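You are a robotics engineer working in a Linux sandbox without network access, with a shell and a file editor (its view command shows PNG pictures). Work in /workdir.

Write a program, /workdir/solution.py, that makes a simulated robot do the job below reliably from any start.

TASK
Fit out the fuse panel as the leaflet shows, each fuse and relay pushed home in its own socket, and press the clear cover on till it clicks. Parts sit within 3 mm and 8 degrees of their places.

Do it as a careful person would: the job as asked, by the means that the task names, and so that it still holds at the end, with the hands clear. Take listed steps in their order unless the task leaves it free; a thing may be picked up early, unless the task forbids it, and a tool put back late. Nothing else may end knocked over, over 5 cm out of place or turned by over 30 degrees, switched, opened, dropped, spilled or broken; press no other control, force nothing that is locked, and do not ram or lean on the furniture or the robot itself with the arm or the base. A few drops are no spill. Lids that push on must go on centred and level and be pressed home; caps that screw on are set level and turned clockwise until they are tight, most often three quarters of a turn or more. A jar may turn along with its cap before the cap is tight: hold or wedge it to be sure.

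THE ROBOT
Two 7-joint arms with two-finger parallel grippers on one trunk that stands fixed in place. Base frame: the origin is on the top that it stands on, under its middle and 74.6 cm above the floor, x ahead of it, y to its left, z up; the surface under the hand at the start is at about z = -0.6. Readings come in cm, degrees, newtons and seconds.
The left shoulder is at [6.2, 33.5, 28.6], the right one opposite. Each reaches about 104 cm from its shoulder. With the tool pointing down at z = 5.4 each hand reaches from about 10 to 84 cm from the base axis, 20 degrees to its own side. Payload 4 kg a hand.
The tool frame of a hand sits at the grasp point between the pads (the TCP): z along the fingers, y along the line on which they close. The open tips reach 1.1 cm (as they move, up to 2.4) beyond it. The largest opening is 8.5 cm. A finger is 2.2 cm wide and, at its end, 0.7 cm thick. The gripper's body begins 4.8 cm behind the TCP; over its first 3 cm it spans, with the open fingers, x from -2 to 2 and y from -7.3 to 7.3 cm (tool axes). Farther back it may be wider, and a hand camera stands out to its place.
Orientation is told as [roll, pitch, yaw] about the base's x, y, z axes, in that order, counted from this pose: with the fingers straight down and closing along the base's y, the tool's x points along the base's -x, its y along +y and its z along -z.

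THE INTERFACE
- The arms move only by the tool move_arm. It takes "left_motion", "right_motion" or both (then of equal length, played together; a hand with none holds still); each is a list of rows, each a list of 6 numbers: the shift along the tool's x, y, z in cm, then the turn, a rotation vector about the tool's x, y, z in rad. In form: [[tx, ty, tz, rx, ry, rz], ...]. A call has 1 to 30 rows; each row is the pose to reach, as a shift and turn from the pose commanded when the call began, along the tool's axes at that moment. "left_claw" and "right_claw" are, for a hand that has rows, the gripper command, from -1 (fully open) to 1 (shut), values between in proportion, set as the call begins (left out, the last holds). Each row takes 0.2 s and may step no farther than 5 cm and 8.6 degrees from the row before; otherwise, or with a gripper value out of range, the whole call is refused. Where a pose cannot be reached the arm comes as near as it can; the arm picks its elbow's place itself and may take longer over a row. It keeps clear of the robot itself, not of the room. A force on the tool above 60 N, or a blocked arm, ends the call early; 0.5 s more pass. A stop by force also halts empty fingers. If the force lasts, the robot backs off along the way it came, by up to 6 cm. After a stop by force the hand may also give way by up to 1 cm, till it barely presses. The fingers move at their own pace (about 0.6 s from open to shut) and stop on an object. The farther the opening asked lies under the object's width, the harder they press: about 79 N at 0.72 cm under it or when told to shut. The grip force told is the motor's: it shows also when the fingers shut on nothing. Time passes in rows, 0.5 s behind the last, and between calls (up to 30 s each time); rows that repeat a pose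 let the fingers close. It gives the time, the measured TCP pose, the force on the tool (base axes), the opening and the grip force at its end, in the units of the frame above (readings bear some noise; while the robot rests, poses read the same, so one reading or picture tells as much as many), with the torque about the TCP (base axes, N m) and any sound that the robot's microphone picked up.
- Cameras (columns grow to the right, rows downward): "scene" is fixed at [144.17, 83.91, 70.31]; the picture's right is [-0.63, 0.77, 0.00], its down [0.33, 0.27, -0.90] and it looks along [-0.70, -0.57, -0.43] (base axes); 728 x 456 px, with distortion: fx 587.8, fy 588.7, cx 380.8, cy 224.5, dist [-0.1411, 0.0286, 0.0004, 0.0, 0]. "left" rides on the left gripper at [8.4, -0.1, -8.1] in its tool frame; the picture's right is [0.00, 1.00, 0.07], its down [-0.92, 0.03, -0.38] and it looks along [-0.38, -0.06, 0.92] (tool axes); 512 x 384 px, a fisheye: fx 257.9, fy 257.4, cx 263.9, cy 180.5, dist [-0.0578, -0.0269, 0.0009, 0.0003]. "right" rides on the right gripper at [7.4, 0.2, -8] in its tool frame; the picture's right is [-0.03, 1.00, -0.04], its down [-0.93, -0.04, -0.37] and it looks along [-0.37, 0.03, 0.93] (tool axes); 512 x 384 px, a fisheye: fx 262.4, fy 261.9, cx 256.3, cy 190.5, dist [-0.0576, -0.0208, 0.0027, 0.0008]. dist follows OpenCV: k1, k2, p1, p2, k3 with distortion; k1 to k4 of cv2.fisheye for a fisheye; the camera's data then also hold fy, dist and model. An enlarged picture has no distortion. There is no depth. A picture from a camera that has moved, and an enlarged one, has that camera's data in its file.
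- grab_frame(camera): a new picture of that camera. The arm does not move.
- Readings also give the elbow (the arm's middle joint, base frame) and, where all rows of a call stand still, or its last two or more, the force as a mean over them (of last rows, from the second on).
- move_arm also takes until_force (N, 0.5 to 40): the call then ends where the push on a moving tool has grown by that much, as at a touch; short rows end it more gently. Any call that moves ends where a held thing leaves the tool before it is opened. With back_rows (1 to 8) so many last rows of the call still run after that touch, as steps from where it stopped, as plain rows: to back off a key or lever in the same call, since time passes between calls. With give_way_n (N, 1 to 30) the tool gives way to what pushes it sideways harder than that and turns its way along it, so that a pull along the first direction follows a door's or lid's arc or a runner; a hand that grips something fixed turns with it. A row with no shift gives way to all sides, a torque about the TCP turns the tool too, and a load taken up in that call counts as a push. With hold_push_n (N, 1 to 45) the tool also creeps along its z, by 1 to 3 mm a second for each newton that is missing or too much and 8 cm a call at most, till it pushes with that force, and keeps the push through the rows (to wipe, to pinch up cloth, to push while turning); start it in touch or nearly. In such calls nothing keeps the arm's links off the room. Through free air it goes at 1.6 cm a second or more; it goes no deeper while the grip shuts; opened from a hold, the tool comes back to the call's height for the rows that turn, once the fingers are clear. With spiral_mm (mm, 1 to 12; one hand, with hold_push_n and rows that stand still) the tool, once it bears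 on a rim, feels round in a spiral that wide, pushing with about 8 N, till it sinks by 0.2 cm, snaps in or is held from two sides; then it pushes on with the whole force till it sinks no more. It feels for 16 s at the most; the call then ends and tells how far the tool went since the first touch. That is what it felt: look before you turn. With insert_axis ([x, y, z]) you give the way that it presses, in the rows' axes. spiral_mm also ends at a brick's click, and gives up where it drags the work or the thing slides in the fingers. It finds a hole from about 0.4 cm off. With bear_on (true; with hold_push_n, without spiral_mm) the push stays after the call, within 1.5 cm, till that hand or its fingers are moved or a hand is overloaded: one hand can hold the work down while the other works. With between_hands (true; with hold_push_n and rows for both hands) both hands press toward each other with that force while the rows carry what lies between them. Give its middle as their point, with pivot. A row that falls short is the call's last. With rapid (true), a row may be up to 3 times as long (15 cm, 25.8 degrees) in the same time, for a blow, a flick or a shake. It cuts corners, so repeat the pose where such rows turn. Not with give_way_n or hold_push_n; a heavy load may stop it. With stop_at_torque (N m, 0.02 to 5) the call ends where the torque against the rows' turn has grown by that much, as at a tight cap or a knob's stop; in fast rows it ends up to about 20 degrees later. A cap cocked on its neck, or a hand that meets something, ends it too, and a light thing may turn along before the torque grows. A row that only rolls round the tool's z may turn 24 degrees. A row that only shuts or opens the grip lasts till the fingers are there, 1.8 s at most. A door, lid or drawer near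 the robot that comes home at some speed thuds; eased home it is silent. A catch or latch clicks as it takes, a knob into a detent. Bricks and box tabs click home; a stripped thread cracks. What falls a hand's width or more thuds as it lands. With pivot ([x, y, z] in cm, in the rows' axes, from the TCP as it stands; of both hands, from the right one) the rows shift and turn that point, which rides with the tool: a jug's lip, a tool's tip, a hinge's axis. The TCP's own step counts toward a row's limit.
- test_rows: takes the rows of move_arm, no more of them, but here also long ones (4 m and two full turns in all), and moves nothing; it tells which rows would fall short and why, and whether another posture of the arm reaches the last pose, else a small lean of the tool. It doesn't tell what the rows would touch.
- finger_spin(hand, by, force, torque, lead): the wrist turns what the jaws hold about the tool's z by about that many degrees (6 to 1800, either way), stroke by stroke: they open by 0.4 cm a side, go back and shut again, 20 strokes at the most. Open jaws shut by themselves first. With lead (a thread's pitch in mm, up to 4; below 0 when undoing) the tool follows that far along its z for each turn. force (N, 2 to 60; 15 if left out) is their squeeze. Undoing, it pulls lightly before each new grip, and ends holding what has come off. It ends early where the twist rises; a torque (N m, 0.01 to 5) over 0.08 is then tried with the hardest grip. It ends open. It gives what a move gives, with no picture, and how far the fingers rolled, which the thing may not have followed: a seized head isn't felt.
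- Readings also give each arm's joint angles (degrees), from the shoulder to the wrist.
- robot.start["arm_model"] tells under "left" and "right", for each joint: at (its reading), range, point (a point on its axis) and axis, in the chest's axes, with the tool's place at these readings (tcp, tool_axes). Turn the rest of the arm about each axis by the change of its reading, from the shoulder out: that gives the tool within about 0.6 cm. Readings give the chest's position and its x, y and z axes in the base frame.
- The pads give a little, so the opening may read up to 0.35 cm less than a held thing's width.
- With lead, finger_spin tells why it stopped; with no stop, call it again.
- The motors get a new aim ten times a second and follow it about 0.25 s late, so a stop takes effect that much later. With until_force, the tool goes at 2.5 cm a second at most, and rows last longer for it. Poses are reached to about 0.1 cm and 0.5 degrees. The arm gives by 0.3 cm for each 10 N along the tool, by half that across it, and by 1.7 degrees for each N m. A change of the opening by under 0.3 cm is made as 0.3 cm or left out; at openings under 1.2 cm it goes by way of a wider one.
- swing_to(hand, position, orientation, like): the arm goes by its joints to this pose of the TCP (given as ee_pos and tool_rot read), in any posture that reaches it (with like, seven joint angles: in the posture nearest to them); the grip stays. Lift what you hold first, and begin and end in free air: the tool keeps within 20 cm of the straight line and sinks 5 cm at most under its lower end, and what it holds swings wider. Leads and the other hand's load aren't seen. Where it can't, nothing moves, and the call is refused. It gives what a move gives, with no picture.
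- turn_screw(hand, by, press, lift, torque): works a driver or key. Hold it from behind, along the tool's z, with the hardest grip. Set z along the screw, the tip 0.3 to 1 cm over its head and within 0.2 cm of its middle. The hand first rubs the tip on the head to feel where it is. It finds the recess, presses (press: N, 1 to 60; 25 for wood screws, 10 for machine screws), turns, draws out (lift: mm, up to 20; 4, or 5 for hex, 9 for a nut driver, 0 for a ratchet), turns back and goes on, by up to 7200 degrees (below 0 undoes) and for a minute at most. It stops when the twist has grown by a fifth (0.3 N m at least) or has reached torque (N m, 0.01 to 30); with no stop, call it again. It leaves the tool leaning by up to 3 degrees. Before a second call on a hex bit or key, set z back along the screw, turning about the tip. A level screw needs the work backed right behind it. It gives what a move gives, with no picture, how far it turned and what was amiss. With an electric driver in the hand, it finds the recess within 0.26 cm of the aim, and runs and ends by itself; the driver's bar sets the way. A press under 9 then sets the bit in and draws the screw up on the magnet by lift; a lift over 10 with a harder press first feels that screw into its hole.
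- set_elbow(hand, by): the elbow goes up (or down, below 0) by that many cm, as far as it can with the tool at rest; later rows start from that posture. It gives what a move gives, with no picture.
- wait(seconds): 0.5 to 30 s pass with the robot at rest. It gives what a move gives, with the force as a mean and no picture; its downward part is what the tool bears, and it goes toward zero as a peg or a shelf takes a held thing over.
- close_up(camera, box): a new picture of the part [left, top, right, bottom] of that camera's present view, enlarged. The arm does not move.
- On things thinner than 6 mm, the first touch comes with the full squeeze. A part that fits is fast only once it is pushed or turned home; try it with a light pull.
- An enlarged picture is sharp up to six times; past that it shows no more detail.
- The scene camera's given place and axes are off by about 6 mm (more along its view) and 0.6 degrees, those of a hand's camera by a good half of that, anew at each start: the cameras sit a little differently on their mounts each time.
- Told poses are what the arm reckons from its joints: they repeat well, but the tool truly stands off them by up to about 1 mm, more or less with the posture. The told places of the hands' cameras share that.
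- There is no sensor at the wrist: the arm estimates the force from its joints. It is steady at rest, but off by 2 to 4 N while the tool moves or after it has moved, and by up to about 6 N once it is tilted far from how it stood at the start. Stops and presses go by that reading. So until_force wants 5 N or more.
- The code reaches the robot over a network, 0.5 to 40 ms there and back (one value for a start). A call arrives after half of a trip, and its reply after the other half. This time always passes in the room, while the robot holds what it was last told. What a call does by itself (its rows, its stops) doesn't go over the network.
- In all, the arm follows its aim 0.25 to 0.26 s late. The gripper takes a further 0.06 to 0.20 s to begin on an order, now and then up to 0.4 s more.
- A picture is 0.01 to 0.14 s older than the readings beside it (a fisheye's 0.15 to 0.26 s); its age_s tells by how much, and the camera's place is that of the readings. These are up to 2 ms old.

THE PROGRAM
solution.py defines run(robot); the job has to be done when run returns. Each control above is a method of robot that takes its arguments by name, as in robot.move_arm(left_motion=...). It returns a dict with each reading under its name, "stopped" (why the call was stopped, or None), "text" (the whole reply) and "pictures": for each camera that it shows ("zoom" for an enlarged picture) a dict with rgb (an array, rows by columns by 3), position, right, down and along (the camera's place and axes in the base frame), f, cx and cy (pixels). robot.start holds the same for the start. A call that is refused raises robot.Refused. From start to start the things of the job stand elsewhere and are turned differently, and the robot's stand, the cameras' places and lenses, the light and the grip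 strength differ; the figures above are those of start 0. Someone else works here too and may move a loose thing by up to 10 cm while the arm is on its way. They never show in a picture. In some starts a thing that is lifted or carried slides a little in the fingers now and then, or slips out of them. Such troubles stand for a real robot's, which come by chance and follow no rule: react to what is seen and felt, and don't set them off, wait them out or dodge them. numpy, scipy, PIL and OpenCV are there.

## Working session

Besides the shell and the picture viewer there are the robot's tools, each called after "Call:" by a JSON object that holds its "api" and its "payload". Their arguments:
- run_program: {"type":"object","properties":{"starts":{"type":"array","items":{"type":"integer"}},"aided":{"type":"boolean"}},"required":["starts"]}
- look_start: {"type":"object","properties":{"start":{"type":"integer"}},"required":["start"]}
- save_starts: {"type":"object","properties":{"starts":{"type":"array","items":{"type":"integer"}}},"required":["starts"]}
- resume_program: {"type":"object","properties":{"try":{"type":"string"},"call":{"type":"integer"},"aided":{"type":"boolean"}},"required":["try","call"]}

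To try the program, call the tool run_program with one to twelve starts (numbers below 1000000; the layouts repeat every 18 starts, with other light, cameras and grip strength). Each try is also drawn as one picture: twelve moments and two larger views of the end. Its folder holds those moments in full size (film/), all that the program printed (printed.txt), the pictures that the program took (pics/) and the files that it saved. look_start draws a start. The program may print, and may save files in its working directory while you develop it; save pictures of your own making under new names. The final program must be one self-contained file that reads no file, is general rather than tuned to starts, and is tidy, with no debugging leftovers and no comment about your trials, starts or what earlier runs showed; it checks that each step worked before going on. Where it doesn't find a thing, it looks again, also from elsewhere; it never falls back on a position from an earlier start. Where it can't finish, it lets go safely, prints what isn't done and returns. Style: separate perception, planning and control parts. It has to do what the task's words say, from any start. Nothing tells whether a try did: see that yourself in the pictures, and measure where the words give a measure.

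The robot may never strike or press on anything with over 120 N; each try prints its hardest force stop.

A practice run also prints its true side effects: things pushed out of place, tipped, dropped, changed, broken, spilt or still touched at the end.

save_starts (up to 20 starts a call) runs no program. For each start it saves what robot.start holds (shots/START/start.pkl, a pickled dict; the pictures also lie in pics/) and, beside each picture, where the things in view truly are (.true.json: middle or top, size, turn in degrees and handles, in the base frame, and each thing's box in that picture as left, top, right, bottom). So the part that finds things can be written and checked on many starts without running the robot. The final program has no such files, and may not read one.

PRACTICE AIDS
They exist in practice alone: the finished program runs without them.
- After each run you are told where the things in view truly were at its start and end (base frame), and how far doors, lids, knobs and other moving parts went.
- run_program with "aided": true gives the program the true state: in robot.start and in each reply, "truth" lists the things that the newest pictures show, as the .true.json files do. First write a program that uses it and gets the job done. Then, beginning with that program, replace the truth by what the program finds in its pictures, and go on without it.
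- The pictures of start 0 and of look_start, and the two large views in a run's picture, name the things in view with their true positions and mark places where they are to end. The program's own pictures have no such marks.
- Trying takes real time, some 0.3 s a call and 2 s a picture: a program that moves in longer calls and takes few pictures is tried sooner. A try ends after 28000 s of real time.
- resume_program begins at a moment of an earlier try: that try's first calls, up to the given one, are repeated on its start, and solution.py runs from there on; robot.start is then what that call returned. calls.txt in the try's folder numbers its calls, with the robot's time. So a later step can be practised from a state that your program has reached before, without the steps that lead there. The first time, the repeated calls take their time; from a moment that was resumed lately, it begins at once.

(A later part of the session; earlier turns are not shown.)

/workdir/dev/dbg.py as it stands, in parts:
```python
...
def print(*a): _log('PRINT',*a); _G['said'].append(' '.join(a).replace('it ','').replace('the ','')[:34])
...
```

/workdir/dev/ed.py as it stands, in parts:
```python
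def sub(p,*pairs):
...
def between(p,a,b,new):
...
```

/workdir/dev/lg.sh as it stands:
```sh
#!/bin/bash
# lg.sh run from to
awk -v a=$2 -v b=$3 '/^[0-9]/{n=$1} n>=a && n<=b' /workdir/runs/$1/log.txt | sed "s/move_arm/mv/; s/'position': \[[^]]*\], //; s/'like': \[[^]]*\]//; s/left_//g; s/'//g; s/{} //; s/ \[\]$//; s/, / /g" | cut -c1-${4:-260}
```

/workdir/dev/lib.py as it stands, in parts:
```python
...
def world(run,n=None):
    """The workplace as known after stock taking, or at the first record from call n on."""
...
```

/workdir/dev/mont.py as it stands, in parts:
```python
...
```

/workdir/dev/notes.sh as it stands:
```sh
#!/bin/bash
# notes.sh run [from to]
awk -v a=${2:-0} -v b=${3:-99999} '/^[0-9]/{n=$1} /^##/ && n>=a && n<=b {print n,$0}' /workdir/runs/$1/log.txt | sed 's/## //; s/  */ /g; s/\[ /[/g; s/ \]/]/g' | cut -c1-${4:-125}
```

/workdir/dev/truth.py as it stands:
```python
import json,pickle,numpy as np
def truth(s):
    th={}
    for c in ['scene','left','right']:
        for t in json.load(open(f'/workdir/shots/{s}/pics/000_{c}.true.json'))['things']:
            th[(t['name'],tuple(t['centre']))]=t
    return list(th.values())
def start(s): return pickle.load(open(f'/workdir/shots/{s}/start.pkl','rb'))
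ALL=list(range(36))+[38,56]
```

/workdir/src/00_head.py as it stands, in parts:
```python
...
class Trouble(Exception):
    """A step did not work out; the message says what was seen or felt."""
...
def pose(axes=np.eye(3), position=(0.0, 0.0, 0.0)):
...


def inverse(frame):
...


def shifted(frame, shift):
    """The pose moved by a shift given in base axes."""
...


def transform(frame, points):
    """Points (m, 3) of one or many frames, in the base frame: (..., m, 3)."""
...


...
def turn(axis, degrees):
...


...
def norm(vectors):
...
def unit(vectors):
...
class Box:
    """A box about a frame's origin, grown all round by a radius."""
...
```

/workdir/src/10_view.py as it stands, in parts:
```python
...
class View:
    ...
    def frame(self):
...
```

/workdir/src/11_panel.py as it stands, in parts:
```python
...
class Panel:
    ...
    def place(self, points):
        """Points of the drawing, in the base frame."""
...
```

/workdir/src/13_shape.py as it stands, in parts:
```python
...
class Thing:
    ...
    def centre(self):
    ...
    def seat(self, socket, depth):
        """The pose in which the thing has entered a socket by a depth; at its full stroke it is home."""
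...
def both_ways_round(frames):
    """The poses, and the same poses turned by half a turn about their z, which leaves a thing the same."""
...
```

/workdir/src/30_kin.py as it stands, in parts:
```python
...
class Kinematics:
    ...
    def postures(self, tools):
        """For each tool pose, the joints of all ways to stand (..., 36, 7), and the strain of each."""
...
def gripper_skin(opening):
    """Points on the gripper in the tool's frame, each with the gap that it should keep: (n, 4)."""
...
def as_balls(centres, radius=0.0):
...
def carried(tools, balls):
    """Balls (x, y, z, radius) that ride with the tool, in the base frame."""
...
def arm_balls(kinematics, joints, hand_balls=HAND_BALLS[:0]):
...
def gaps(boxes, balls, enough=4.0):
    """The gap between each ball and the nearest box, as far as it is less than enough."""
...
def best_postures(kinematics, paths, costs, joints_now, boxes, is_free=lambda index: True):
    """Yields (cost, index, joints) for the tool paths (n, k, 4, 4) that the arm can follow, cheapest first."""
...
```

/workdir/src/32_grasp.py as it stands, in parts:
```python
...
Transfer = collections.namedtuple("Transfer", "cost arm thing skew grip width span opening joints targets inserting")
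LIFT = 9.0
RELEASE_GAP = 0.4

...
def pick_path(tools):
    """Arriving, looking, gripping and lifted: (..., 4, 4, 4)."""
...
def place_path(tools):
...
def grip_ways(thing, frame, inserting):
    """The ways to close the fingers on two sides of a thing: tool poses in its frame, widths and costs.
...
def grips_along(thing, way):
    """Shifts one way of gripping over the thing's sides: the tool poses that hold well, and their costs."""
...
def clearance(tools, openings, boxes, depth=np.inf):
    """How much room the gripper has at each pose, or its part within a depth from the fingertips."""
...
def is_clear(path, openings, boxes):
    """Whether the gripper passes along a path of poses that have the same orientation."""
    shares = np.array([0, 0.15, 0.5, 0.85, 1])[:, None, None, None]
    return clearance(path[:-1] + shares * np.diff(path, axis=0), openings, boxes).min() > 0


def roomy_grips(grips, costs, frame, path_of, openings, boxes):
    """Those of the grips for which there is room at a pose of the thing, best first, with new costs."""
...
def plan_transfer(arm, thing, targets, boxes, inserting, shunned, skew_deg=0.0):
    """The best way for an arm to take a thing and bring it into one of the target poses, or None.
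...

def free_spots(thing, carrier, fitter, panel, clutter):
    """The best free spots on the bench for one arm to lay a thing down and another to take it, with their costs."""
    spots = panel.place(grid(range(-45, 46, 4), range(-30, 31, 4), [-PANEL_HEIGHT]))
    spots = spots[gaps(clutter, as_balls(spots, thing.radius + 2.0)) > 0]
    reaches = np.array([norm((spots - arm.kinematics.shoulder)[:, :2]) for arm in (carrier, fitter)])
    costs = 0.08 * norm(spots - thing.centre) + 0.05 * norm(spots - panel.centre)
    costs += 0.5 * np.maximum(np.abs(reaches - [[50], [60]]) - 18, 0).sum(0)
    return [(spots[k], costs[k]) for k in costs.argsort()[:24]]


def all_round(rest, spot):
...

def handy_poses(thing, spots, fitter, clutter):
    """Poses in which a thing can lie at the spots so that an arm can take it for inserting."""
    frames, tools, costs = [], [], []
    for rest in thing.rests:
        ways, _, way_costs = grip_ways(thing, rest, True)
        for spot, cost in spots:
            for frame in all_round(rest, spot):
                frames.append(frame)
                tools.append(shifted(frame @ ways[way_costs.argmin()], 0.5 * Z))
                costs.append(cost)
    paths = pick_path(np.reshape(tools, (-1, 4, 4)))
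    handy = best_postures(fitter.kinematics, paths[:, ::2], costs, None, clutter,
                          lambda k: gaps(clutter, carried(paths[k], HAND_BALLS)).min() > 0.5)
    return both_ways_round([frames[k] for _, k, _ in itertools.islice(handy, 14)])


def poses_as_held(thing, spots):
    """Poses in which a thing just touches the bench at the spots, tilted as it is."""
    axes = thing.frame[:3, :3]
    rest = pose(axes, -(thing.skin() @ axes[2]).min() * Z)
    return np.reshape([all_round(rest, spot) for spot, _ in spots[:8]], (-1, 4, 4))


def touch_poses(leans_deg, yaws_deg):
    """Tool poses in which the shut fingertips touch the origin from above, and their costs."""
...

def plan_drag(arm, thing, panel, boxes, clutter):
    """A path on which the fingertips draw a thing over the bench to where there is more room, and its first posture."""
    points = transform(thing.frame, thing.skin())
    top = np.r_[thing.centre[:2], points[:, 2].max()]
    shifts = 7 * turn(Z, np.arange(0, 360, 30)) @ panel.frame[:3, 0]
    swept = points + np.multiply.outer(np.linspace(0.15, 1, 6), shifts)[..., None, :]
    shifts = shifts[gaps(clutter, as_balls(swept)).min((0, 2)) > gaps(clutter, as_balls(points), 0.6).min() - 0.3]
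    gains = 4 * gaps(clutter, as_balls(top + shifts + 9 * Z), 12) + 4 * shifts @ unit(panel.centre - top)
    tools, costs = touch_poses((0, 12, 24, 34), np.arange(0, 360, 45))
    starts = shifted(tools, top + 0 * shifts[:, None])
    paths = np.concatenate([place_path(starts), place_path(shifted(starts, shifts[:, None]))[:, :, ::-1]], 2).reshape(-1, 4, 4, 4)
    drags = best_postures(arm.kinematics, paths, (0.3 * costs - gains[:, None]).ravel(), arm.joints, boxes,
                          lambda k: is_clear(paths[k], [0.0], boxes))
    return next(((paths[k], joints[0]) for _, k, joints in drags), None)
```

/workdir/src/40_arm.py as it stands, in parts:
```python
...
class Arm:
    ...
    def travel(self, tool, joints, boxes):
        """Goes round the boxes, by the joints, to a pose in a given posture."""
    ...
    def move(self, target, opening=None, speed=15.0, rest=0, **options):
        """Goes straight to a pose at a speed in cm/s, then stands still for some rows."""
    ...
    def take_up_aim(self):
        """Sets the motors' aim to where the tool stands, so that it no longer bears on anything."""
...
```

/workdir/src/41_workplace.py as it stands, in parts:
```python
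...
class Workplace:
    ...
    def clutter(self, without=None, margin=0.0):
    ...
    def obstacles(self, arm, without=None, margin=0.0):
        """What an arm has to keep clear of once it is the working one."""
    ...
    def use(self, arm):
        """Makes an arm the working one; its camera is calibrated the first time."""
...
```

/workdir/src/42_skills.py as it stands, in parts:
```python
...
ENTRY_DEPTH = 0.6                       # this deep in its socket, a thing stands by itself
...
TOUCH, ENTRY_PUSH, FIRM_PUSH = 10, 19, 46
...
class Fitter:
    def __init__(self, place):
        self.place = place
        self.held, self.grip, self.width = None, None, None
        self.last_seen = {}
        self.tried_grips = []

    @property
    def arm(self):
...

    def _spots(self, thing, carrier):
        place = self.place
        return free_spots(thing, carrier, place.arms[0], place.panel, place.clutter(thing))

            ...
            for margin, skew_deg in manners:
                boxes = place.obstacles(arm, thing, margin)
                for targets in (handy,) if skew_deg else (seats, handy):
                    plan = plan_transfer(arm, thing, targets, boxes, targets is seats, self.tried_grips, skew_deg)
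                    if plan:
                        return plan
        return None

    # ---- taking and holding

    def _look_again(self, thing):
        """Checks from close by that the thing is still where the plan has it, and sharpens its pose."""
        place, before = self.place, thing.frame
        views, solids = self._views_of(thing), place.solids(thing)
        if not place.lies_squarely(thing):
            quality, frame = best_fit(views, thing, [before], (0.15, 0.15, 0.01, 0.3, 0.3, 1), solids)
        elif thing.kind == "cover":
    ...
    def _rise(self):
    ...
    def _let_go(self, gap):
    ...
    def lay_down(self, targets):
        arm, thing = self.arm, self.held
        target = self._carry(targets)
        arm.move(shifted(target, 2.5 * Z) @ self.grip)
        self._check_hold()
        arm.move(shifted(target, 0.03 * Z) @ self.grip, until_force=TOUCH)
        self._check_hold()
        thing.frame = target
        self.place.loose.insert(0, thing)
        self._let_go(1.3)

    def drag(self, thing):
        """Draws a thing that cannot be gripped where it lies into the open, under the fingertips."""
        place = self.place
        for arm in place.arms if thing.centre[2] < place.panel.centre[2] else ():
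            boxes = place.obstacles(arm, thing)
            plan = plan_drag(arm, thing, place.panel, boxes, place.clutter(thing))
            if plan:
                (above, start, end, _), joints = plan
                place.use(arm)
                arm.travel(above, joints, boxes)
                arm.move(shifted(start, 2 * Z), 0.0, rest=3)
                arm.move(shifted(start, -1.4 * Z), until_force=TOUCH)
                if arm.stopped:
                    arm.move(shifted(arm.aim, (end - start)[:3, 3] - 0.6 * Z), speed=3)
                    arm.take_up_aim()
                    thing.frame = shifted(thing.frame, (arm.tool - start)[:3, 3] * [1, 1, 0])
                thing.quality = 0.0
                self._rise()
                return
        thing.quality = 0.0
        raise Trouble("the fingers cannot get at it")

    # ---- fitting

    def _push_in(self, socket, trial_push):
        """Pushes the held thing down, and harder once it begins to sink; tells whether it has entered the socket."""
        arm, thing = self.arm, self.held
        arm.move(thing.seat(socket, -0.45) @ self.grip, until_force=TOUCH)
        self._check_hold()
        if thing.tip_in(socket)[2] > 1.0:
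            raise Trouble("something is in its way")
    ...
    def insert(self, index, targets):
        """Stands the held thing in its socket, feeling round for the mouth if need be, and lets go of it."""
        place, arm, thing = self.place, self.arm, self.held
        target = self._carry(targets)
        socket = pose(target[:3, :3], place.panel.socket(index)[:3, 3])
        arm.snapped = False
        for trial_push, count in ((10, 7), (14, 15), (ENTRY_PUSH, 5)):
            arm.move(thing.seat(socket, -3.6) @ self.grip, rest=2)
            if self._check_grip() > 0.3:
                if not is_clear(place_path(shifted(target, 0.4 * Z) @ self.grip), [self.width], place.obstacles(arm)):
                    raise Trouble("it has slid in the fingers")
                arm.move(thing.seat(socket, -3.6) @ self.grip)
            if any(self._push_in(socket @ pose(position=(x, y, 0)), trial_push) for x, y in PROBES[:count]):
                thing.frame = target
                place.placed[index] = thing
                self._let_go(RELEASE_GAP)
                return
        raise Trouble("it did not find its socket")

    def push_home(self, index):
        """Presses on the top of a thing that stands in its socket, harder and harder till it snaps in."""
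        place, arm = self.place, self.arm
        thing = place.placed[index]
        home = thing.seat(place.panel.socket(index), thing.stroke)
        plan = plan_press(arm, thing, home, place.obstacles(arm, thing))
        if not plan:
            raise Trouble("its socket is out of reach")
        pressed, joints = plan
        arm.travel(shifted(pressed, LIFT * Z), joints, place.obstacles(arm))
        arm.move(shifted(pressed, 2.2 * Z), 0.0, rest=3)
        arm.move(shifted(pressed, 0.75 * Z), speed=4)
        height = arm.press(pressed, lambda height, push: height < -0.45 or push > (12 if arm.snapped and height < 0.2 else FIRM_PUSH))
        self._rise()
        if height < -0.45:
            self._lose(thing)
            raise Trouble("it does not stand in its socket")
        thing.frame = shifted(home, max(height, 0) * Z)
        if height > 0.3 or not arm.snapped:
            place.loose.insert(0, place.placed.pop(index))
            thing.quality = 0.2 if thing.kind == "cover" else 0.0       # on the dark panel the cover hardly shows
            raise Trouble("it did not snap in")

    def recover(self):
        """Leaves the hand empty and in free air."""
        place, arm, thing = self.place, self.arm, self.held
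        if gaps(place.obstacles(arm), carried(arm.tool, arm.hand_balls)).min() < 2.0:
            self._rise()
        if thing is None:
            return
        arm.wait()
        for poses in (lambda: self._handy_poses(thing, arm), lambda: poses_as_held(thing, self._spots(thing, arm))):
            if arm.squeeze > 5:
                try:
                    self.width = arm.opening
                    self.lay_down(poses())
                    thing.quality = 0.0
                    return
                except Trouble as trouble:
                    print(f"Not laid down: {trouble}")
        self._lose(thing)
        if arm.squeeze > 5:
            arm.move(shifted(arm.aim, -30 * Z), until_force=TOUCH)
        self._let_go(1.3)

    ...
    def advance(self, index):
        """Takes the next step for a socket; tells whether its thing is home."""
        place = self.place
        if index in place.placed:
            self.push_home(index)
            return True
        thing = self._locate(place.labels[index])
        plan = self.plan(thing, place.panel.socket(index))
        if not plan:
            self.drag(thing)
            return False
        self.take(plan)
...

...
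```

View /tmp/m.png

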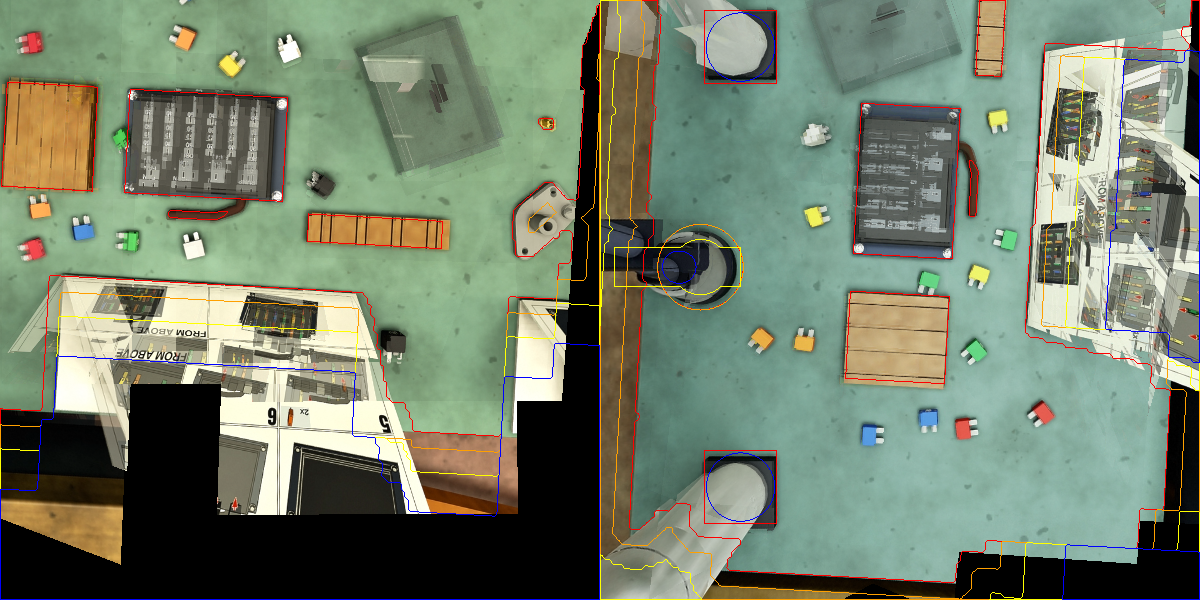

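```bash
cd /workdir && dev/lg.sh 024_start15 189 219 200 | grep -v "close_up\|wait" | tail -22; cat src/40_arm.py
```

```text
191 t=463.2 swing_to left -> [69.08 31.52 34.9] [-26.9 -8.5 99.9] F[-0.6 -1.2 0.4] op 0.0 41.2 q[26 29 30 70 -1 59 80]
192 t=466.0 swing_to left -> [22.04 59.96 41.96] [0.0 0.0 150.0] F[0.9 -1.9 -0.1] op 0.0 41.1 q[25 -8 75 88 8 94 81]
193 t=470.2 swing_to right -> [43.36 -11.59 28.93] [17.7 -20.3 3.5] F[2.0 -0.9 -0.6] op 8.52 0.1 q[100 21 101 116 -49 57 -151]
196 t=476.3 swing_to right -> [35.51 12.15 23.03] [30.4 30.4 -174.5] F[-0.5 0.2 -0.1] op 8.52 0.0 q[84 49 19 61 24 90 -77]
199 t=480.5 swing_to right -> [48.42 3.06 31.23] [8.4 1.6 -178.6] F[-0.5 1.1 -0.8] op 8.52 0.1 q[45 39 2 50 6 96 -42]
202 t=484.4 swing_to right -> [57.11 -10.58 29.61] [-3.0 -25.0 129.9] F[1.1 0.3 0.3] op 8.52 0.1 q[11 42 1 53 -24 95 -62]
205 t=489.6 swing_to right -> [76.29 -19.91 23.38] [17.0 19.0 -171.2] F[-1.1 0.0 0.2] op 8.52 0.1 q[18 49 -3 50 24 68 -20]
206 t=490.9 swing_to right -> [78.68 -30.01 13.09] [30.2 16.1 -175.5] F[-0.8 0.4 0.3] op 8.52 0.0 q[16 61 1 48 35 66 -28]
207 t=492.6 mv right {right_claw: 1.0} -> [78.73 -30.02 6.15] [30.1 16.1 -175.7] F[-0.4 -0.2 0.0] op 0.0 40.7 q[16 66 2 50 36 60 -33]
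208 t=494.6 mv right {until_force: 10} -> [78.76 -30.0 3.95] [30.2 16.0 -175.7] F[0.3 0.1 2.8] op 0.0 40.4 q[17 68 3 50 36 58 -34] ["stopped in row 2 (right hand): the force on the tool changed by as 
209 t=497.6 mv right -> [79.05 -22.99 3.34] [30.1 16.1 -175.7] F[-0.3 -1.4 -0.8] op 0.0 40.9 q[22 72 3 40 34 66 -35]
210 t=498.3 swing_to right -> [79.07 -23.04 3.31] [30.1 16.1 -175.7] F[0.0 -1.3 -0.7] op 0.0 40.4 q[22 72 3 40 34 66 -35]
211 t=499.9 mv right -> [79.01 -22.97 12.4] [30.0 16.1 -175.7] F[-0.2 -0.5 -1.8] op 0.0 40.2 q[22 66 2 37 33 73 -30]
212 t=501.5 swing_to right -> [72.18 -14.49 11.99] [36.5 8.2 -173.9] F[0.9 -0.2 -0.3] op 0.0 40.5 q[32 71 4 29 33 90 -30]
215 t=512.3 swing_to right -> [74.84 -22.25 15.97] [-7.2 -28.2 -1.5] F[1.2 -0.7 0.5] op 0.0 40.8 q[14 44 -2 76 27 38 143]
218 t=524.3 swing_to right -> [74.54 -21.82 15.8] [-8.3 1.5 134.1] F[1.5 -0.8 -0.2] op 0.0 41.1 q[8 55 2 46 -5 71 -52]
## inspect fan q0.08 3 [ 75.7 -26.5   0.3] vs fan d[ 0.    4.54 -2.41] tilt 90/90 0.0
# ======================================================================================
# Control: one arm with its gripper and camera
# ======================================================================================

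FULL_OPENING = 8.5


class Arm:
    def __init__(self, robot, side):
        self.robot, self.side = robot, side
        self.kinematics = Kinematics(robot.start, side)
        self.snapped = False
        self._read(robot.start)
        self.aim = self.tool
        self.start_view = View(robot.start["pictures"][side])
        self.told_camera = inverse(self.tool) @ self.start_view.told
        self.camera = Camera()
        self.load_balls = HAND_BALLS[:0]

    def _read(self, reply):
        self.tool = tool_pose(reply, self.side)
        self.joints = np.radians(reply[f"{self.side}_joint angles"])
        self.opening = reply[f"{self.side}_opening"]
        self.squeeze = reply[f"{self.side}_finger_force"]
        self.force = np.array(reply[f"{self.side}_force"], float)
        self.stopped = reply.get("stopped")
        heard = " ".join(line for line in reply.get("text", "").split("\n") if "heard" in line)
        self.snapped |= "snap" in heard or "click" in heard

    @property
    def camera_place(self):
        return (self.told_camera @ self.camera.mount)[:3, 3]

    @property
    def hand_balls(self):
        spread = 1 + 0.16 * max(self.opening - 3.5, 0) * np.outer([2, 2, 1, 1] + [0] * 6, [0, 1, 0, 0])
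        return np.vstack([HAND_BALLS * spread, self.load_balls])

    def bulk(self):
        """Boxes for the arm as it stands."""
        rods, tool = arm_rods(self.kinematics, self.joints)
        return [Box.rod(*rod) for rod in rods] + [Box.between(tool, (-3, -5, -15), (8, 5, 1), 2.5)]

    def wait(self, seconds=0.5):
        self._read(self.robot.wait(seconds=seconds))

    def travel(self, tool, joints, boxes):
        """Goes round the boxes, by the joints, to a pose in a given posture."""
        route = plan_route(self.kinematics, self.joints, joints, boxes, self.hand_balls)
        if route is None:
            raise Trouble("no free way for the arm")
        stages = [stage for a, b in zip([self.joints] + route, route) for stage in swing_stages(self.kinematics, a, b)]
        for stage in stages[:-1]:
            self._swing(stage)
        self._swing(joints, tool)

    def _swing(self, joints, target=None, splits=3):
        """One swing or, if the robot finds no way for that, its two halves."""
        target = self.kinematics.forward(joints)[0] if target is None else target
        angles = Rotation.from_matrix(target[:3, :3] @ TOOL_DOWN).as_euler("xyz", degrees=True)
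        try:
            self._read(self.robot.swing_to(hand=self.side, position=target[:3, 3].tolist(),
                                           orientation=angles.tolist(), like=np.degrees(joints).tolist()))
        except self.robot.Refused as refusal:
            if not splits:
                raise Trouble(f"a swing was refused: {refusal}") from None
            self._swing((self.joints + joints) / 2, None, splits - 1)
            self._swing(joints, target, splits - 1)
        self._settle_aim(target)
        if not self.arrived:
            raise Trouble(f"a swing fell short: {self.stopped}")

    def _settle_aim(self, target):
        distance, degrees = difference(self.tool, target)
        self.arrived = not self.stopped and distance < 0.4 and degrees < 2.0
        self.aim = target if self.arrived else self.tool

    def move(self, target, opening=None, speed=15.0, rest=0, **options):
        """Goes straight to a pose at a speed in cm/s, then stands still for some rows."""
        step = inverse(self.aim) @ target
        row = np.r_[step[:3, 3], rotation_vector(step[:3, :3])]
        count = int(np.clip(np.ceil(max(norm(row[:3]) * 5 / speed, norm(row[3:]) / 0.13)), 1, 30 - rest))
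        options[f"{self.side}_motion"] = [(row * min(k / count, 1)).tolist() for k in range(1, count + rest + 1)]
        if opening is not None:
            options[f"{self.side}_claw"] = float(np.clip(1 - 2 * opening / FULL_OPENING, -1, 1))
        try:
            self._read(self.robot.move_arm(**options))
        except self.robot.Refused as refusal:
            raise Trouble(f"a move was refused: {refusal}") from None
        self._settle_aim(target)

    def take_up_aim(self):
        """Sets the motors' aim to where the tool stands, so that it no longer bears on anything."""
        self._swing(self.joints, self.tool, 0)

    def set_opening(self, opening):
        self.move(self.aim, opening)

    def press(self, goal, is_enough):
        """Goes down through a pose, step by step, till the height above it and the push are enough; then eases off.

        The arm yields sideways under the load, and would tip what it presses on; each step makes up for that.
        Tells at which height it has ended.
        """
        self.stopped, free_force = None, self.force
        for _ in range(30):
            miss, force = (goal - self.tool)[:3, 3], self.force - free_force
            if self.stopped or is_enough(-miss[2], force[2]):
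                break
            aim = shifted(self.aim, 0.7 * (miss + 0.02 * force * (force[2] > 5)) * [1, 1, 0] - 0.23 * Z)
            self.move(aim)
            self.aim = self.tool if self.stopped else aim
        height = (self.tool - goal)[2, 3]
        self.move(shifted(goal, height * Z), speed=8)
        return height

    def pixel(self, point):
        return self.start_view.project(point, self.tool @ self.told_camera @ self.camera.mount)

    def whole_view(self):
        return View(self.robot.grab_frame(camera=self.side)["pictures"][self.side], self.camera)

    def enlarge(self, low, high):
        low, high = (np.clip(corner, 0, self.start_view.size) for corner in (low, high))
        if (high - low).min() < 16:
            raise Trouble("the place is out of the camera's view")
        reply = self.robot.close_up(camera=self.side, box=[float(v) for v in (*low, *high)])
        return View(reply["pictures"]["zoom"], self.camera)

    def close_up(self, point, radius):
        """An enlarged picture of a ball about a point."""
        pixels = self.pixel(point + radius * unit(grid(*[[-1, 0, 1]] * 3)))
        middle, half = (pixels.min(0) + pixels.max(0)) / 2, np.ptp(pixels, axis=0).max() / 2
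        return self.enlarge(middle - half, middle + half)

    def wide_views(self):
        """Most of what the camera sees above the fingers, in two halves."""
        views = []
        for way in (-1, 1):
            corners = self.camera_place + np.array([(0.42, 0.8 * way, 1), (-0.48, -0.08 * way, 1)]) @ SIGHT_AXES.T
            pixels = self.pixel(transform(self.tool, corners))
            views.append(self.enlarge(pixels.min(0), pixels.max(0)))
        return views
```

```bash
cd /workdir && cat > dev/t58.py <<'E'
exec(open('/workdir/dev/lib.py').read())
w=world('024_start30',1018); a=w.arms[0]; print([x.side for x in w.arms],[x.tool[:3,3] for x in w.arms])
t=min((t for t in w.loose if t.kind=='60 A'),key=lambda t:norm(t.centre[:2]-(27,-27))); print(t.frame)
socket=w.panel.socket(3); seats=both_ways_round(t.seat(socket,.6))
for name,B in (('obst',w.obstacles(a,t,.25)),('clut',w.clutter(t,.25)+w.floor)):
    t0=time.time(); r=plan_transfer(a,t,seats,B,True,[]); print(name,r and r.cost,time.time()-t0)
    ways,widths,wc=grip_ways(t,t.frame,True)
    print(len(list(best_postures(a.kinematics,pick_path(t.frame@ways),wc,a.joints,B))),len(ways))
E
python dev/t58.py
```

```text
['left', 'right'] [array([ 26.897, -27.13 ,   8.607]), array([ 21.986, -59.981,  41.995])]
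[[  0.      1.      0.001  26.911]
 [  0.     -0.001   1.    -27.071]
 [  1.     -0.     -0.     -0.639]
 [  0.      0.      0.      1.   ]]
obst None 0.7695884704589844
5 5
clut None 0.757169246673584
5 5
```

```bash
cd /workdir && cat >> dev/t58.py <<'E'
B=w.obstacles(a,t,.08)
for k in range(5):
    G,C=grips_along(t,ways[k]); G,C=roomy_grips(G,C,t.frame,pick_path,[widths[k],widths[k]+1.3],B)
    for s in seats:
        P=place_path(s@ways[k]); J,S=a.kinematics.postures(P[None]); ok=np.isfinite(S.max(1))[0]
        gp=gaps(B,arm_balls(a.kinematics,J[0][:,ok])).min((0,2)) if ok.any() else [0]
        g2=roomy_grips(G,C,s,place_path,[widths[k],widths[k]+.4],B)
        print(k,np.degrees(np.arccos(-ways[k][2,2])).round(),len(G),P[1][:3,2],ok.sum(),np.max(gp).round(1),len(g2[0]),clearance(s@G,[widths[k],widths[k]+.4],B,1.5).max().round(2),clearance(s@G,[widths[k],widths[k]+.4],B).max().round(2))
print(w.panel.scale,t.half,t.stroke,{i:p.centre for i,p in w.placed.items()})
E
python dev/t58.py; grep -c . runs/024_start30/log.txt; dev/notes.sh 024_start30 | grep "press\|inserted" | tail -40 | tr '\n' ';'
```

```text
['left', 'right'] [array([ 26.897, -27.13 ,   8.607]), array([ 21.986, -59.981,  41.995])]
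[[  0.      1.      0.001  26.911]
 [  0.     -0.001   1.    -27.071]
 [  1.     -0.     -0.     -0.639]
 [  0.      0.      0.      1.   ]]
obst None 0.7353298664093018
5 5
clut None 0.7031545639038086
5 5
1369
472 press 0.08 34.3 True;495 press -0.03 11.1 False;498 inserted 1 20 A;509 press 0.05 24.6 True;533 press -0.06 15.4 False;536 inserted 5 20 A;548 press 0.02 27.4 True;585 press -0.01 10.5 False;588 inserted 8 20 A;599 press 0.01 23.1 True;634 press -0.0 11.8 False;637 inserted 2 30 A;648 press 0.04 25.9 True;684 press -0.01 10.1 False;687 inserted 6 30 A;698 press 0.08 23.0 True;733 press 0.54 12.3 False;743 press 0.53 15.6 False;755 press -0.02 14.7 False;758 inserted 10 30 A;770 press 0.1 28.1 True;792 press 0.53 15.2 False;802 press 0.5 12.5 False;815 press 0.01 19.9 False;818 inserted 4 40 A;830 press 0.11 30.1 True;866 press -0.03 16.8 False;869 inserted 7 40 A;880 press 0.06 27.0 True;917 press 0.05 22.7 False;920 inserted 0 50 A;931 press -0.01 33.0 True;966 press 0.52 11.8 False;976 press 0.52 16.1 False;988 press -0.02 12.9 False;991 inserted 9 50 A;1003 press 0.08 27.8 True;1289 press -0.03 11.8 False;1292 inserted 11 60 A;1304 press 0.01 24.8 True;Traceback (most recent call last):
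  File "/workdir/dev/t58.py", line 16, in <module>
    print(k,np.degrees(np.arccos(-ways[k][2,2])).round(),len(G),P[1][:3,2],ok.sum(),np.max(gp).round(1),len(g2[0]),clearance(s@G,[widths[k],widths[k]+.4],B,1.5).max().round(2),clearance(s@G,[widths[k],widths[k]+.4],B).max().round(2))
                                                                                                                   ~~~~~~~~~~~~~~~~~~~~~~~~~~~~~~~~~~~~~~~~~~~~~~~~~^^
    return umr_maximum(a, axis, None, out, keepdims, initial, where)
ValueError: zero-size array to reduction operation maximum which has no identity
```

```bash
cd /workdir && python - <<'E'
s=open('dev/t58.py').read()
s=s.replace("    for s in seats:\n","    print('way',k,np.degrees(np.arccos(-ways[k][2,2])).round(),len(grips_along(t,ways[k])[0]),len(G))\n    if not len(G): continue\n    for s in seats:\n")
open('dev/t58.py','w').write(s)
E
python dev/t58.py | tail -n +10
```

```text
way 0 25.0 368 0
way 1 30.0 371 0
way 2 35.0 359 24
2 35.0 24 [ 0.031  0.573 -0.819] 26 4.0 0 0.17 0.17
2 35.0 24 [-0.031 -0.573 -0.819] 0 0 2 0.17 0.17
way 3 40.0 358 20
3 40.0 20 [ 0.035  0.642 -0.766] 22 4.0 0 0.19 -0.05
3 40.0 20 [-0.035 -0.642 -0.766] 0 0 0 0.19 -0.02
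way 4 45.0 345 19
4 45.0 19 [ 0.039  0.706 -0.707] 23 4.0 0 0.18 -0.06
4 45.0 19 [-0.039 -0.706 -0.707] 0 0 0 0.18 -0.03
0.934787498148065 [0.421 1.365 1.005] 1.1871801226480427 {12: array([35.506, 19.129,  3.378]), 13: array([35.271, 14.835,  3.318]), 15: array([34.802,  6.248,  3.478]), 14: array([35.037, 10.541,  3.378]), 1: array([26.89 , 17.353,  3.182]), 5: array([26.277,  6.152,  3.152]), 8: array([30.75 , 14.333,  3.142]), 2: array([26.737, 14.553,  3.172]), 6: array([31.057, 19.934,  3.212]), 10: array([30.444,  8.733,  3.232]), 4: array([26.43 ,  8.953,  3.242]), 7: array([30.904, 17.134,  3.192]), 0: array([27.043, 20.153,  3.133]), 9: array([30.597, 11.533,  3.212])}
```

```bash
cd /workdir && cat >> dev/t58.py <<'E'
print('----')
for k in (2,3,4):
  G,C=grips_along(t,ways[k]); G,C=roomy_grips(G,C,t.frame,pick_path,[widths[k],widths[k]+1.3],B)
  skin=np.vstack([gripper_skin(round(o,1)) for o in (widths[k],widths[k]+.4)])
  for g,c in list(zip(G,C))[::2]:
    gp=gaps(B,carried(seats[0]@g,skin),1.); i=gp.argmin(); P=transform(seats[0]@g,skin[i:i+1,:3])[0]
    print(k,(inverse(ways[k])@g)[:3,3].round(2),round(c,1),round(float(clearance(seats[0]@g,[widths[k],widths[k]+.4],B,1.5)),2),gp.min().round(2),skin[i].round(1),P.round(1))
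E
python dev/t58.py | sed -n '/----/,$p'
```

```text
----
2 [1.2  0.   0.64] 5.1 -0.39 -0.39 [1.1 1.4 2.4 0.1] [25.2 10.3  1.9]
2 [0.8  0.   0.08] 5.2 -0.19 -0.19 [-0.8 -2.9  1.8  0.1] [29.5 11.3  4.1]
2 [0.8  0.   0.01] 5.6 -0.15 -0.15 [-0.8 -2.9  1.8  0.1] [29.5 11.2  4.2]
2 [ 0.6  0.  -0.2] 5.8 0.1 -0.06 [1.1 1.4 0.8 0.1] [25.1  9.5  4.2]
2 [ 0.8   0.   -0.06] 6.1 -0.12 -0.12 [-0.8 -2.7  1.8  0.1] [29.3 11.2  4.2]
2 [ 0.6   0.   -0.27] 6.4 0.12 -0.07 [1.1 1.4 0.8 0.1] [25.1  9.4  4.2]
2 [1.4  0.   0.85] 6.4 -0.68 -0.68 [1.1 1.4 2.4 0.1] [25.2 10.3  1.6]
2 [1.4  0.   0.78] 6.6 -0.62 -0.62 [1.1 1.4 2.4 0.1] [25.1 10.2  1.6]
2 [ 0.8   0.   -0.13] 7.0 -0.07 -0.07 [1.1 1.4 0.8 0.1] [25.1  9.3  4. ]
2 [ 0.6   0.   -0.34] 7.3 0.08 -0.04 [1.1 1.4 0.8 0.1] [25.1  9.4  4.3]
2 [1.4  0.   0.64] 7.6 -0.51 -0.51 [1.1 1.4 2.4 0.1] [25.1 10.1  1.8]
2 [ 0.8  0.  -0.2] 7.7 -0.0 -0.07 [1.1 1.4 0.8 0.1] [25.1  9.3  4. ]
3 [0.8 0.  0.1] 5.0 -0.18 -0.18 [-0.8 -2.9  1.8  0.1] [29.5 11.2  4.1]
3 [1.   0.   0.31] 5.4 -0.16 -0.16 [-0.8 -2.9  1.8  0.1] [29.5 11.2  3.8]
3 [1.2  0.   0.52] 5.7 -0.43 -0.43 [1.1 1.4 2.4 0.1] [25.2 10.4  1.8]
3 [ 0.6   0.   -0.18] 5.9 0.06 -0.07 [1.1 1.4 0.5 0.1] [25.1  9.2  4.2]
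3 [1.2  0.   0.45] 6.1 -0.37 -0.37 [1.1 1.4 2.4 0.1] [25.2 10.4  1.9]
3 [1.4 0.  0.8] 6.6 -0.77 -0.77 [1.1 1.4 2.4 0.1] [25.2 10.4  1.5]
3 [1.4  0.   0.73] 6.7 -0.72 -0.72 [1.1 1.4 2.4 0.1] [25.2 10.4  1.6]
3 [ 0.4   0.   -0.39] 6.9 0.19 -0.05 [ 1.1 -1.4  0.8  0.1] [27.8  9.3  4.2]
3 [1.4  0.   0.66] 7.1 -0.66 -0.66 [1.1 1.4 2.4 0.1] [25.2 10.3  1.6]
3 [ 0.6   0.   -0.32] 7.4 0.09 -0.07 [1.1 1.4 0.8 0.1] [25.1  9.3  4. ]
4 [0.8  0.   0.13] 5.0 -0.17 -0.17 [-0.8 -2.9  1.8  0.1] [29.5 11.2  4. ]
4 [0.8  0.   0.06] 5.6 -0.14 -0.16 [ 0.8 -2.9  0.4  0.1] [29.3  9.2  4. ]
4 [ 0.6   0.   -0.15] 5.7 -0.0 -0.1 [ 0.8 -2.7  0.4  0.1] [29.1  9.2  4.2]
4 [ 0.8   0.   -0.01] 6.2 -0.09 -0.21 [ 0.8 -2.9  0.4  0.1] [29.3  9.1  4. ]
4 [1.  0.  0.2] 6.3 -0.18 -0.28 [ 0.8 -2.9 -0.1  0.1] [29.3  8.8  4.1]
4 [1.2  0.   0.41] 6.6 -0.47 -0.47 [1.1 1.4 2.4 0.1] [25.2 10.5  1.8]
4 [ 0.8   0.   -0.08] 6.9 -0.04 -0.26 [ 0.8 -2.9  0.4  0.1] [29.3  9.1  4.1]
4 [ 0.4   0.   -0.36] 7.0 0.18 -0.06 [ 1.1 -1.4  0.8  0.1] [27.8  9.3  4. ]
4 [1.4  0.   0.62] 7.2 -0.76 -0.76 [1.1 1.4 2.4 0.1] [25.2 10.5  1.5]
4 [1.4  0.   0.55] 7.9 -0.71 -0.71 [1.1 1.4 2.4 0.1] [25.2 10.5  1.6]
```

```bash
cd /workdir && for r in runs/01[4-9]_* runs/02[0-4]_*; do [ -f $r/log.txt ] && n=$(grep -c NONE $r/log.txt) && [ $n -gt 0 ] && echo "$r $n" && dev/notes.sh $(basename $r) | grep -A1 NONE | grep -v '^--' | head -4; done 2>/dev/null | cut -c1-110; sed -n '/^class Part/,/^class Cover/p' src/13_shape.py
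```

```text
runs/016_start15 9
167 plan 20 A [55.5 2.5 4.] NONE
182 inspect 20 A q0.54 3 [55.5 2.5 4.] vs twenty d[0.01 -0. 1.23] tilt 179/1 0.0
279 plan 20 A [55.5 2.5 4.1] NONE
294 inspect 20 A q0.53 3 [55.5 2.5 4.1] vs twenty d[0.09 0.01 1.25] tilt 179/1 0.0
runs/018_start15 2
133 plan fan [78.4 -30.7 0.3] NONE
163 inspect fan q0.16 3 [78.4 -26.6 0.3] vs fan d[0.57 -0.01 -1.61] tilt 90/180 0.0
180 plan fan [78.5 -28.9 0.4] NONE
195 inspect fan q0.14 3 [77.7 -24.9 0.3] vs fan d[-0.03 -1.01 -0.42] tilt 90/90 0.0
runs/018_start4 14
460 plan 40 A [66.9 42. 0.2] NONE
460 PRINT 40 A: the fingers cannot get at it
464 plan 40 A [66.9 42. 0.2] NONE
464 PRINT 40 A: the fingers cannot get at it
runs/018_start6 1
461 plan 30 A [66.7 49.6 -0.1] NONE
471 inspect 30 A q0.78 2 [60.6 53.1 -0.1] vs thirty d[-0.04 0.03 0.03] tilt 90/90 0.0
runs/022_start3 1
368 plan fan [71.1 -27.1 0.3] NONE
383 inspect fan q0.72 2 [71.1 -20.3 0.3] vs fan d[0.03 0.01 0.07] tilt 90/90 0.0
runs/024_start15 26
172 plan fan [78.4 -30.6 0.3] NONE
172 PRINT fan: the fingers cannot get at it
176 plan fan [78.4 -30.6 0.3] NONE
176 PRINT fan: the fingers cannot get at it
runs/024_start24 2
487 plan 30 A [67. 49.5 -0.1] NONE
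500 inspect 30 A q0.73 2 [68.6 44.2 -0.1] vs thirty d[0.04 0.01 -0.06] tilt 90/90 0.0
500 plan 30 A [68.6 44.2 -0.1] NONE
514 inspect 30 A q0.74 2 [73.1 39.1 -0.1] vs thirty d[0.04 -0.02 0.02] tilt 90/90 0.0
class Part(Thing):
    """A fuse or relay; x runs across its flat pins."""
    radius, cell = 3.0, 0.13

    def __init__(self, kind, scale, hue):
        if kind in FUSES:
            half, pins, pin_half, pin_length = (0.45, 1.46, 1.075), grid([0], [-0.815, 0.815]), 0.41, 1.27
        else:
            half, pins, pin_half, pin_length = (1.2, 1.4, 1.25), grid([-0.71, 0.71], [-0.75, 0.75]), 0.32, 1.11
        half = np.multiply(half, scale)
        self.pins, self.pin_half, self.stroke = pins * scale, pin_half * scale, pin_length * scale
        self.tip = -half[2] - self.stroke
        self.pin_spots = np.array([(x, y, z) for x, y in self.pins for z in spread(self.tip, -half[2], 0.4)])
        self.rests = [pose(turn(Y, -90), half[0] * Z), pose(turn(X, 90), half[1] * Z)][:1 if kind in FUSES else 2]
        super().__init__(kind, half, 0.12 if kind in FUSES else 0.16, hue)

    def other_edges(self, spacing):
        edges = []
        for x, y in self.pins:
            edges += [((x, y + way * self.pin_half, z), Z, 0 * Z, 0 * Z)
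                      for way in (1, -1) for z in spread(self.tip + 0.15, -self.half[2] - 0.05, spacing)]
            edges += [((x, y + t, self.tip), Y, 0 * Z, 0 * Z) for t in spread(-0.2, 0.2, spacing)]
        return np.array(edges)

    def boxes(self, frame):
        reach = np.abs(self.pins).max(0) + [0.05, self.pin_half]
        return [Box(frame, self.half), Box.between(frame, (*-reach, self.tip), (*reach, 0))]


class Cover(Thing):
```

```bash
cd /workdir && cat dev/ed.py && cat > dev/e.py <<'E'
from ed import *
between('../src/32_grasp.py','def handy_poses(','def poses_as_held(','''def inserting_grips(arm, thing, seats, boxes):
    """The ways in which a thing can lie in the open so that an arm can insert it, each with its best grip and width."""
    bench, found = [Box.between(np.eye(4), (-99, -99, -9), (99, 99, 0.05))], []
    for rest in thing.rests:
        tools, costs, holds = [], [], []
        for way, width, way_cost in zip(*grip_ways(thing, rest, True)):
            at_pick = roomy_grips(*grips_along(thing, way), rest, pick_path, [width, width + 1.3], bench)
            for seat in seats:
                grips, grip_costs = roomy_grips(*at_pick, seat, place_path, [width, width + RELEASE_GAP], boxes)
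                if len(grips):
                    tools.append(seat @ grips[0])
                    costs.append(way_cost + grip_costs[0])
                    holds.append((rest, grips[0], width))
        best = best_postures(arm.kinematics, place_path(np.reshape(tools, (-1, 4, 4))), costs, None, boxes)
        found += [holds[k] for _, k, _ in itertools.islice(best, 1)]
    return found


def handy_poses(holds, spots, fitter, boxes):
    """Poses in which a thing can lie at the spots so that an arm can take it with one of its inserting grips."""
    options = [(frame, grip, width, cost) for rest, grip, width in holds for spot, cost in spots for frame in all_round(rest, spot)]
    if not options:
        return np.zeros((0, 4, 4))
    frames, grips, widths, costs = (np.array(column) for column in zip(*options))
    paths = pick_path(shifted(frames @ grips, 0.2 * Z))
    handy = best_postures(fitter.kinematics, paths[:, ::2], costs, None, boxes,
                          lambda k: is_clear(paths[k], [widths[k] + 2.5], boxes))
    return both_ways_round([frames[k] for _, k, _ in itertools.islice(handy, 14)])


''')
sub('../src/32_grasp.py',
('''def free_spots(thing, carrier, fitter, panel, clutter):
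    """The best free spots on the bench for one arm to lay a thing down and another to take it, with their costs."""''',
'''def free_spots(thing, carrier, fitter, panel, clutter, shunned):
    """The best free spots on the bench for one arm to lay a thing down and another to take it, with their costs."""'''),
('''    return [(spots[k], costs[k]) for k in costs.argsort()[:24]]''','''    costs += sum(4.0 * (norm(spots - spot) < 9) for spot in shunned)
    return [(spots[k], costs[k]) for k in costs.argsort()[:24]]'''))
s=open('../src/32_grasp.py').read()
s=s[:s.index('def plan_drag(')]+'''def plan_drag(arm, thing, panel, boxes, clutter, shunned):
    """How the shut fingertips can shift a thing over the bench to where there is more room, or None.

    They sweep it from behind if they can, and otherwise bear on its top. Returns the path, its first posture
    and whether they bear on the thing.
    """
    points = transform(thing.frame, thing.skin())
    ways = turn(Z, np.arange(0, 360, 30)) @ panel.frame[:3, 0]
    swept = points + np.multiply.outer(np.linspace(1, DRAG, 6), ways)[..., None, :]
    ways = ways[gaps(clutter, as_balls(swept)).min((0, 2)) > gaps(clutter, as_balls(points), 0.6).min() - 0.3]
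    top, foot = (np.r_[thing.centre[:2], height] for height in (points[:, 2].max(), max(panel.bench + 0.3, thing.centre[2] - 0.2)))
    gains = 4 * gaps(clutter, as_balls(top + DRAG * ways + 9 * Z), 12) + 4 * DRAG * ways @ unit(panel.centre - top)

    tools, costs = touch_poses((0, 12, 24, 34), np.arange(0, 360, 45))
    skins = transform(shifted(tools, foot), gripper_skin(0.0)[:, :3])
    fronts = np.where(skins[..., 2:] < top[2] + 0.2, skins @ ways.T, -np.inf).max(1)
    behind = foot - (fronts - (points @ ways.T).min(0) + 0.4)[..., None] * ways
    starts = shifted(tools[:, None], np.stack([behind, top + 0 * behind]))
    costs = (0.3 * costs[:, None] - gains + [[[0]], [[25]]]).ravel()
    paths = np.concatenate([place_path(starts), place_path(shifted(starts, DRAG * ways))[..., ::-1, :, :]], -3).reshape(-1, 4, 4, 4)
    costs += sum(30.0 * (norm(paths[:, 1, :3, 3] - tool[:3, 3]) < 1.5) for tool in shunned)
    drags = best_postures(arm.kinematics, paths[:, :3], costs, arm.joints, boxes, lambda k: is_clear(paths[k], [0.0], boxes))
    return next(((paths[k], joints[0], k >= len(paths) / 2) for _, k, joints in drags), None)
'''
s=s.replace('LIFT = 9.0\n','LIFT, DRAG = 9.0, 7.0\n')
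s=s.replace('''    shares = np.array([0, 0.15, 0.5, 0.85, 1])[:, None, None, None]
    return clearance(''','''    shares = np.array([0, 0.15, 0.5, 0.85, 1])[:, None, None, None]
    return clearance(path[path[:, 2, 3].argmin()], openings, boxes) > 0 and clearance(''')
open('../src/32_grasp.py','w').write(s)
between('../src/42_skills.py','    def _spots(','    # ---- taking and holding','''    def _seats(self, thing):
        return both_ways_round(thing.seat(self.socket, min(ENTRY_DEPTH, 0.5 * thing.stroke)))

    def _spots(self, thing, carrier, fitter):
        return free_spots(thing, carrier, fitter, self.place.panel, self.place.clutter(thing), self.tried_spots)

    def _handy_poses(self, thing, carrier):
        """Where an arm may lay a thing for the first arm that could insert it."""
        for fitter in self.place.arms:
            boxes = self.place.obstacles(fitter, thing, 0.08)
            holds = inserting_grips(fitter, thing, self._seats(thing), boxes)
            if holds:
                break
        return handy_poses(holds, self._spots(thing, carrier, fitter), fitter, boxes)

    def plan(self, thing):
        """A transfer straight into the socket or, failing that, to a handier place; or None."""
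        handy = functools.cache(functools.partial(self._handy_poses, thing))
        square, askew = ((0.25, 0), (0.08, 0)), ((0.15, 15), (0.15, -15), (0.15, 28), (0.15, -28))
        for manners, arm in itertools.product((square, askew), self.place.arms):
            for margin, skew_deg in manners:
                boxes = self.place.obstacles(arm, thing, margin)
                for inserting in (False,) if skew_deg else (True, False):
                    targets = self._seats(thing) if inserting else handy(arm)
                    plan = plan_transfer(arm, thing, targets, boxes, inserting, self.tried_grips, skew_deg)
                    if plan:
                        return plan
        return None

''')
between('../src/42_skills.py','    def drag(','    # ---- fitting','''    def drag(self, thing):
        """Shifts a thing that cannot be gripped where it lies into the open, with the fingertips."""
        place, thing.quality = self.place, 0.0
        for arm in place.arms if thing.centre[2] < place.panel.centre[2] else ():
            plan = plan_drag(arm, thing, place.panel, place.obstacles(arm, thing), place.clutter(thing), self.tried_grips)
            if plan:
                (above, start, end, _), joints, bearing = plan
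                shift = (end - start)[:3, 3]
                self.tried_grips.append(start)
                place.use(arm)
                arm.travel(above, joints, place.obstacles(arm))
                arm.move(shifted(start, 3 * Z), 0.0, rest=3)
                arm.move(start, until_force=TOUCH)
                arm.move(shifted(arm.aim, -0.8 * bearing * Z), speed=3)
                arm.move(shifted(arm.aim, shift), until_force=3 * TOUCH)
                arm.take_up_aim()
                thing.frame = shifted(thing.frame, shift)
                self._rise()
                return
        raise Trouble("the fingers cannot get at it")

''')
sub('../src/42_skills.py',
('''        self.tried_grips = []

    @property''','''        self.socket, self.tried_grips, self.tried_spots = None, [], []

    @property'''),
('''        self.place.loose.insert(0, thing)
        self._let_go(1.3)''','''        self.place.loose.insert(0, thing)
        self.tried_spots.append(thing.centre)
        self._let_go(1.3)'''),
('self._spots(thing, arm))):','self._spots(thing, arm, arm))):'),
('self.plan(thing, place.panel.socket(index))','self.plan(thing)'),
('''        self.tried_grips = []
        for _ in''','''        self.socket, self.tried_grips, self.tried_spots = self.place.panel.socket(index), [], []
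        for _ in'''),
('pose(target[:3, :3], place.panel.socket(index)[:3, 3])','pose(target[:3, :3], self.socket[:3, 3])'),
('thing.seat(place.panel.socket(index), thing.stroke)','thing.seat(self.socket, thing.stroke)'),
('''        thing.frame = shifted(home, max(height, 0) * Z)
        if height > 0.3 or not arm.snapped:
''','''        thing.frame = home
        if height > 0.3 or not arm.snapped:
            thing.frame = shifted(home, max(height, 0) * Z)
'''))
E
(cd dev && python e.py); cat > dev/t59.py <<'E'
exec(open('/workdir/dev/lib.py').read())
def setup(run,n,kind,near,idx):
    w=world(run,n); f=Fitter(w); f.socket=w.panel.socket(idx)
    return w,f,min((t for t in w.loose if t.kind==kind),key=lambda t:norm(t.centre[:2]-near))
w,f,t=setup('024_start30',1018,'60 A',(27,-27),3)
t0=time.time(); r=f.plan(t); print(time.time()-t0,r.inserting,r.cost,len(r.targets))
for F in r.targets[::3]:
    t.frame=F; t0=time.time(); q=f.plan(t); print(F[:3,3],F[:3,2],q.inserting,round(q.cost),round(time.time()-t0,1))
for run,n,kind,near,idx in (('024_start15',172,'fan',(78,-30),13),('024_start24',487,'30 A',(67,49),2),('022_start3',368,'fan',(71,-27),13)):
    w,f,t=setup(run,n-20 if run!='024_start15' else n,kind,near,idx); print(run,t.centre)
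    for a in w.arms:
        t0=time.time(); r=plan_drag(a,t,w.panel,w.obstacles(a,t),w.clutter(t),[]); print(' ',a.side,round(time.time()-t0,1),r and (r[0][1][:3,3],r[0][2][:3,3],r[0][1][:3,2],r[2]))
E
python dev/t59.py
```

```text
def sub(p,*pairs):
    p='/workdir/'+p; s=open(p).read()
    for a,b in pairs:
        assert s.count(a)==1,(p,a,s.count(a))
        s=s.replace(a,b)
    open(p,'w').write(s)
def between(p,a,b,new):
    p='/workdir/'+p; s=open(p).read(); i=s.index(a); j=s.index(b,i) if b else len(s)
    open(p,'w').write(s[:i]+new+s[j:])Traceback (most recent call last):
  File "/workdir/dev/e.py", line 2, in <module>
    between('../src/32_grasp.py','def handy_poses(','def poses_as_held(','''def inserting_grips(arm, thing, seats, boxes):
    ~~~~~~~^^^^^^^^^^^^^^^^^^^^^^^^^^^^^^^^^^^^^^^^^^^^^^^^^^^^^^^^^^^^^^^^^^^^^^^^^^^^^^^^^^^^^^^^^^^^^^^^^^^^^^^^^^^^^^^
        """The ways in which a thing can lie in the open so that an arm can insert it, each with its best grip and width."""
        ^^^^^^^^^^^^^^^^^^^^^^^^^^^^^^^^^^^^^^^^^^^^^^^^^^^^^^^^^^^^^^^^^^^^^^^^^^^^^^^^^^^^^^^^^^^^^^^^^^^^^^^^^^^^^^^^^^^^
    ...<27 lines>...
    
    
    ''')
    ^^^^
  File "/workdir/dev/ed.py", line 8, in between
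    p='/workdir/'+p; s=open(p).read(); i=s.index(a); j=s.index(b,i) if b else len(s)
                       ~~~~^^^
FileNotFoundError: [Errno 2] No such file or directory: '/workdir/../src/32_grasp.py'
Traceback (most recent call last):
  File "/workdir/dev/t59.py", line 6, in <module>
    t0=time.time(); r=f.plan(t); print(time.time()-t0,r.inserting,r.cost,len(r.targets))
                      ~~~~~~^^^
TypeError: Fitter.plan() missing 1 required positional argument: 'socket'
```

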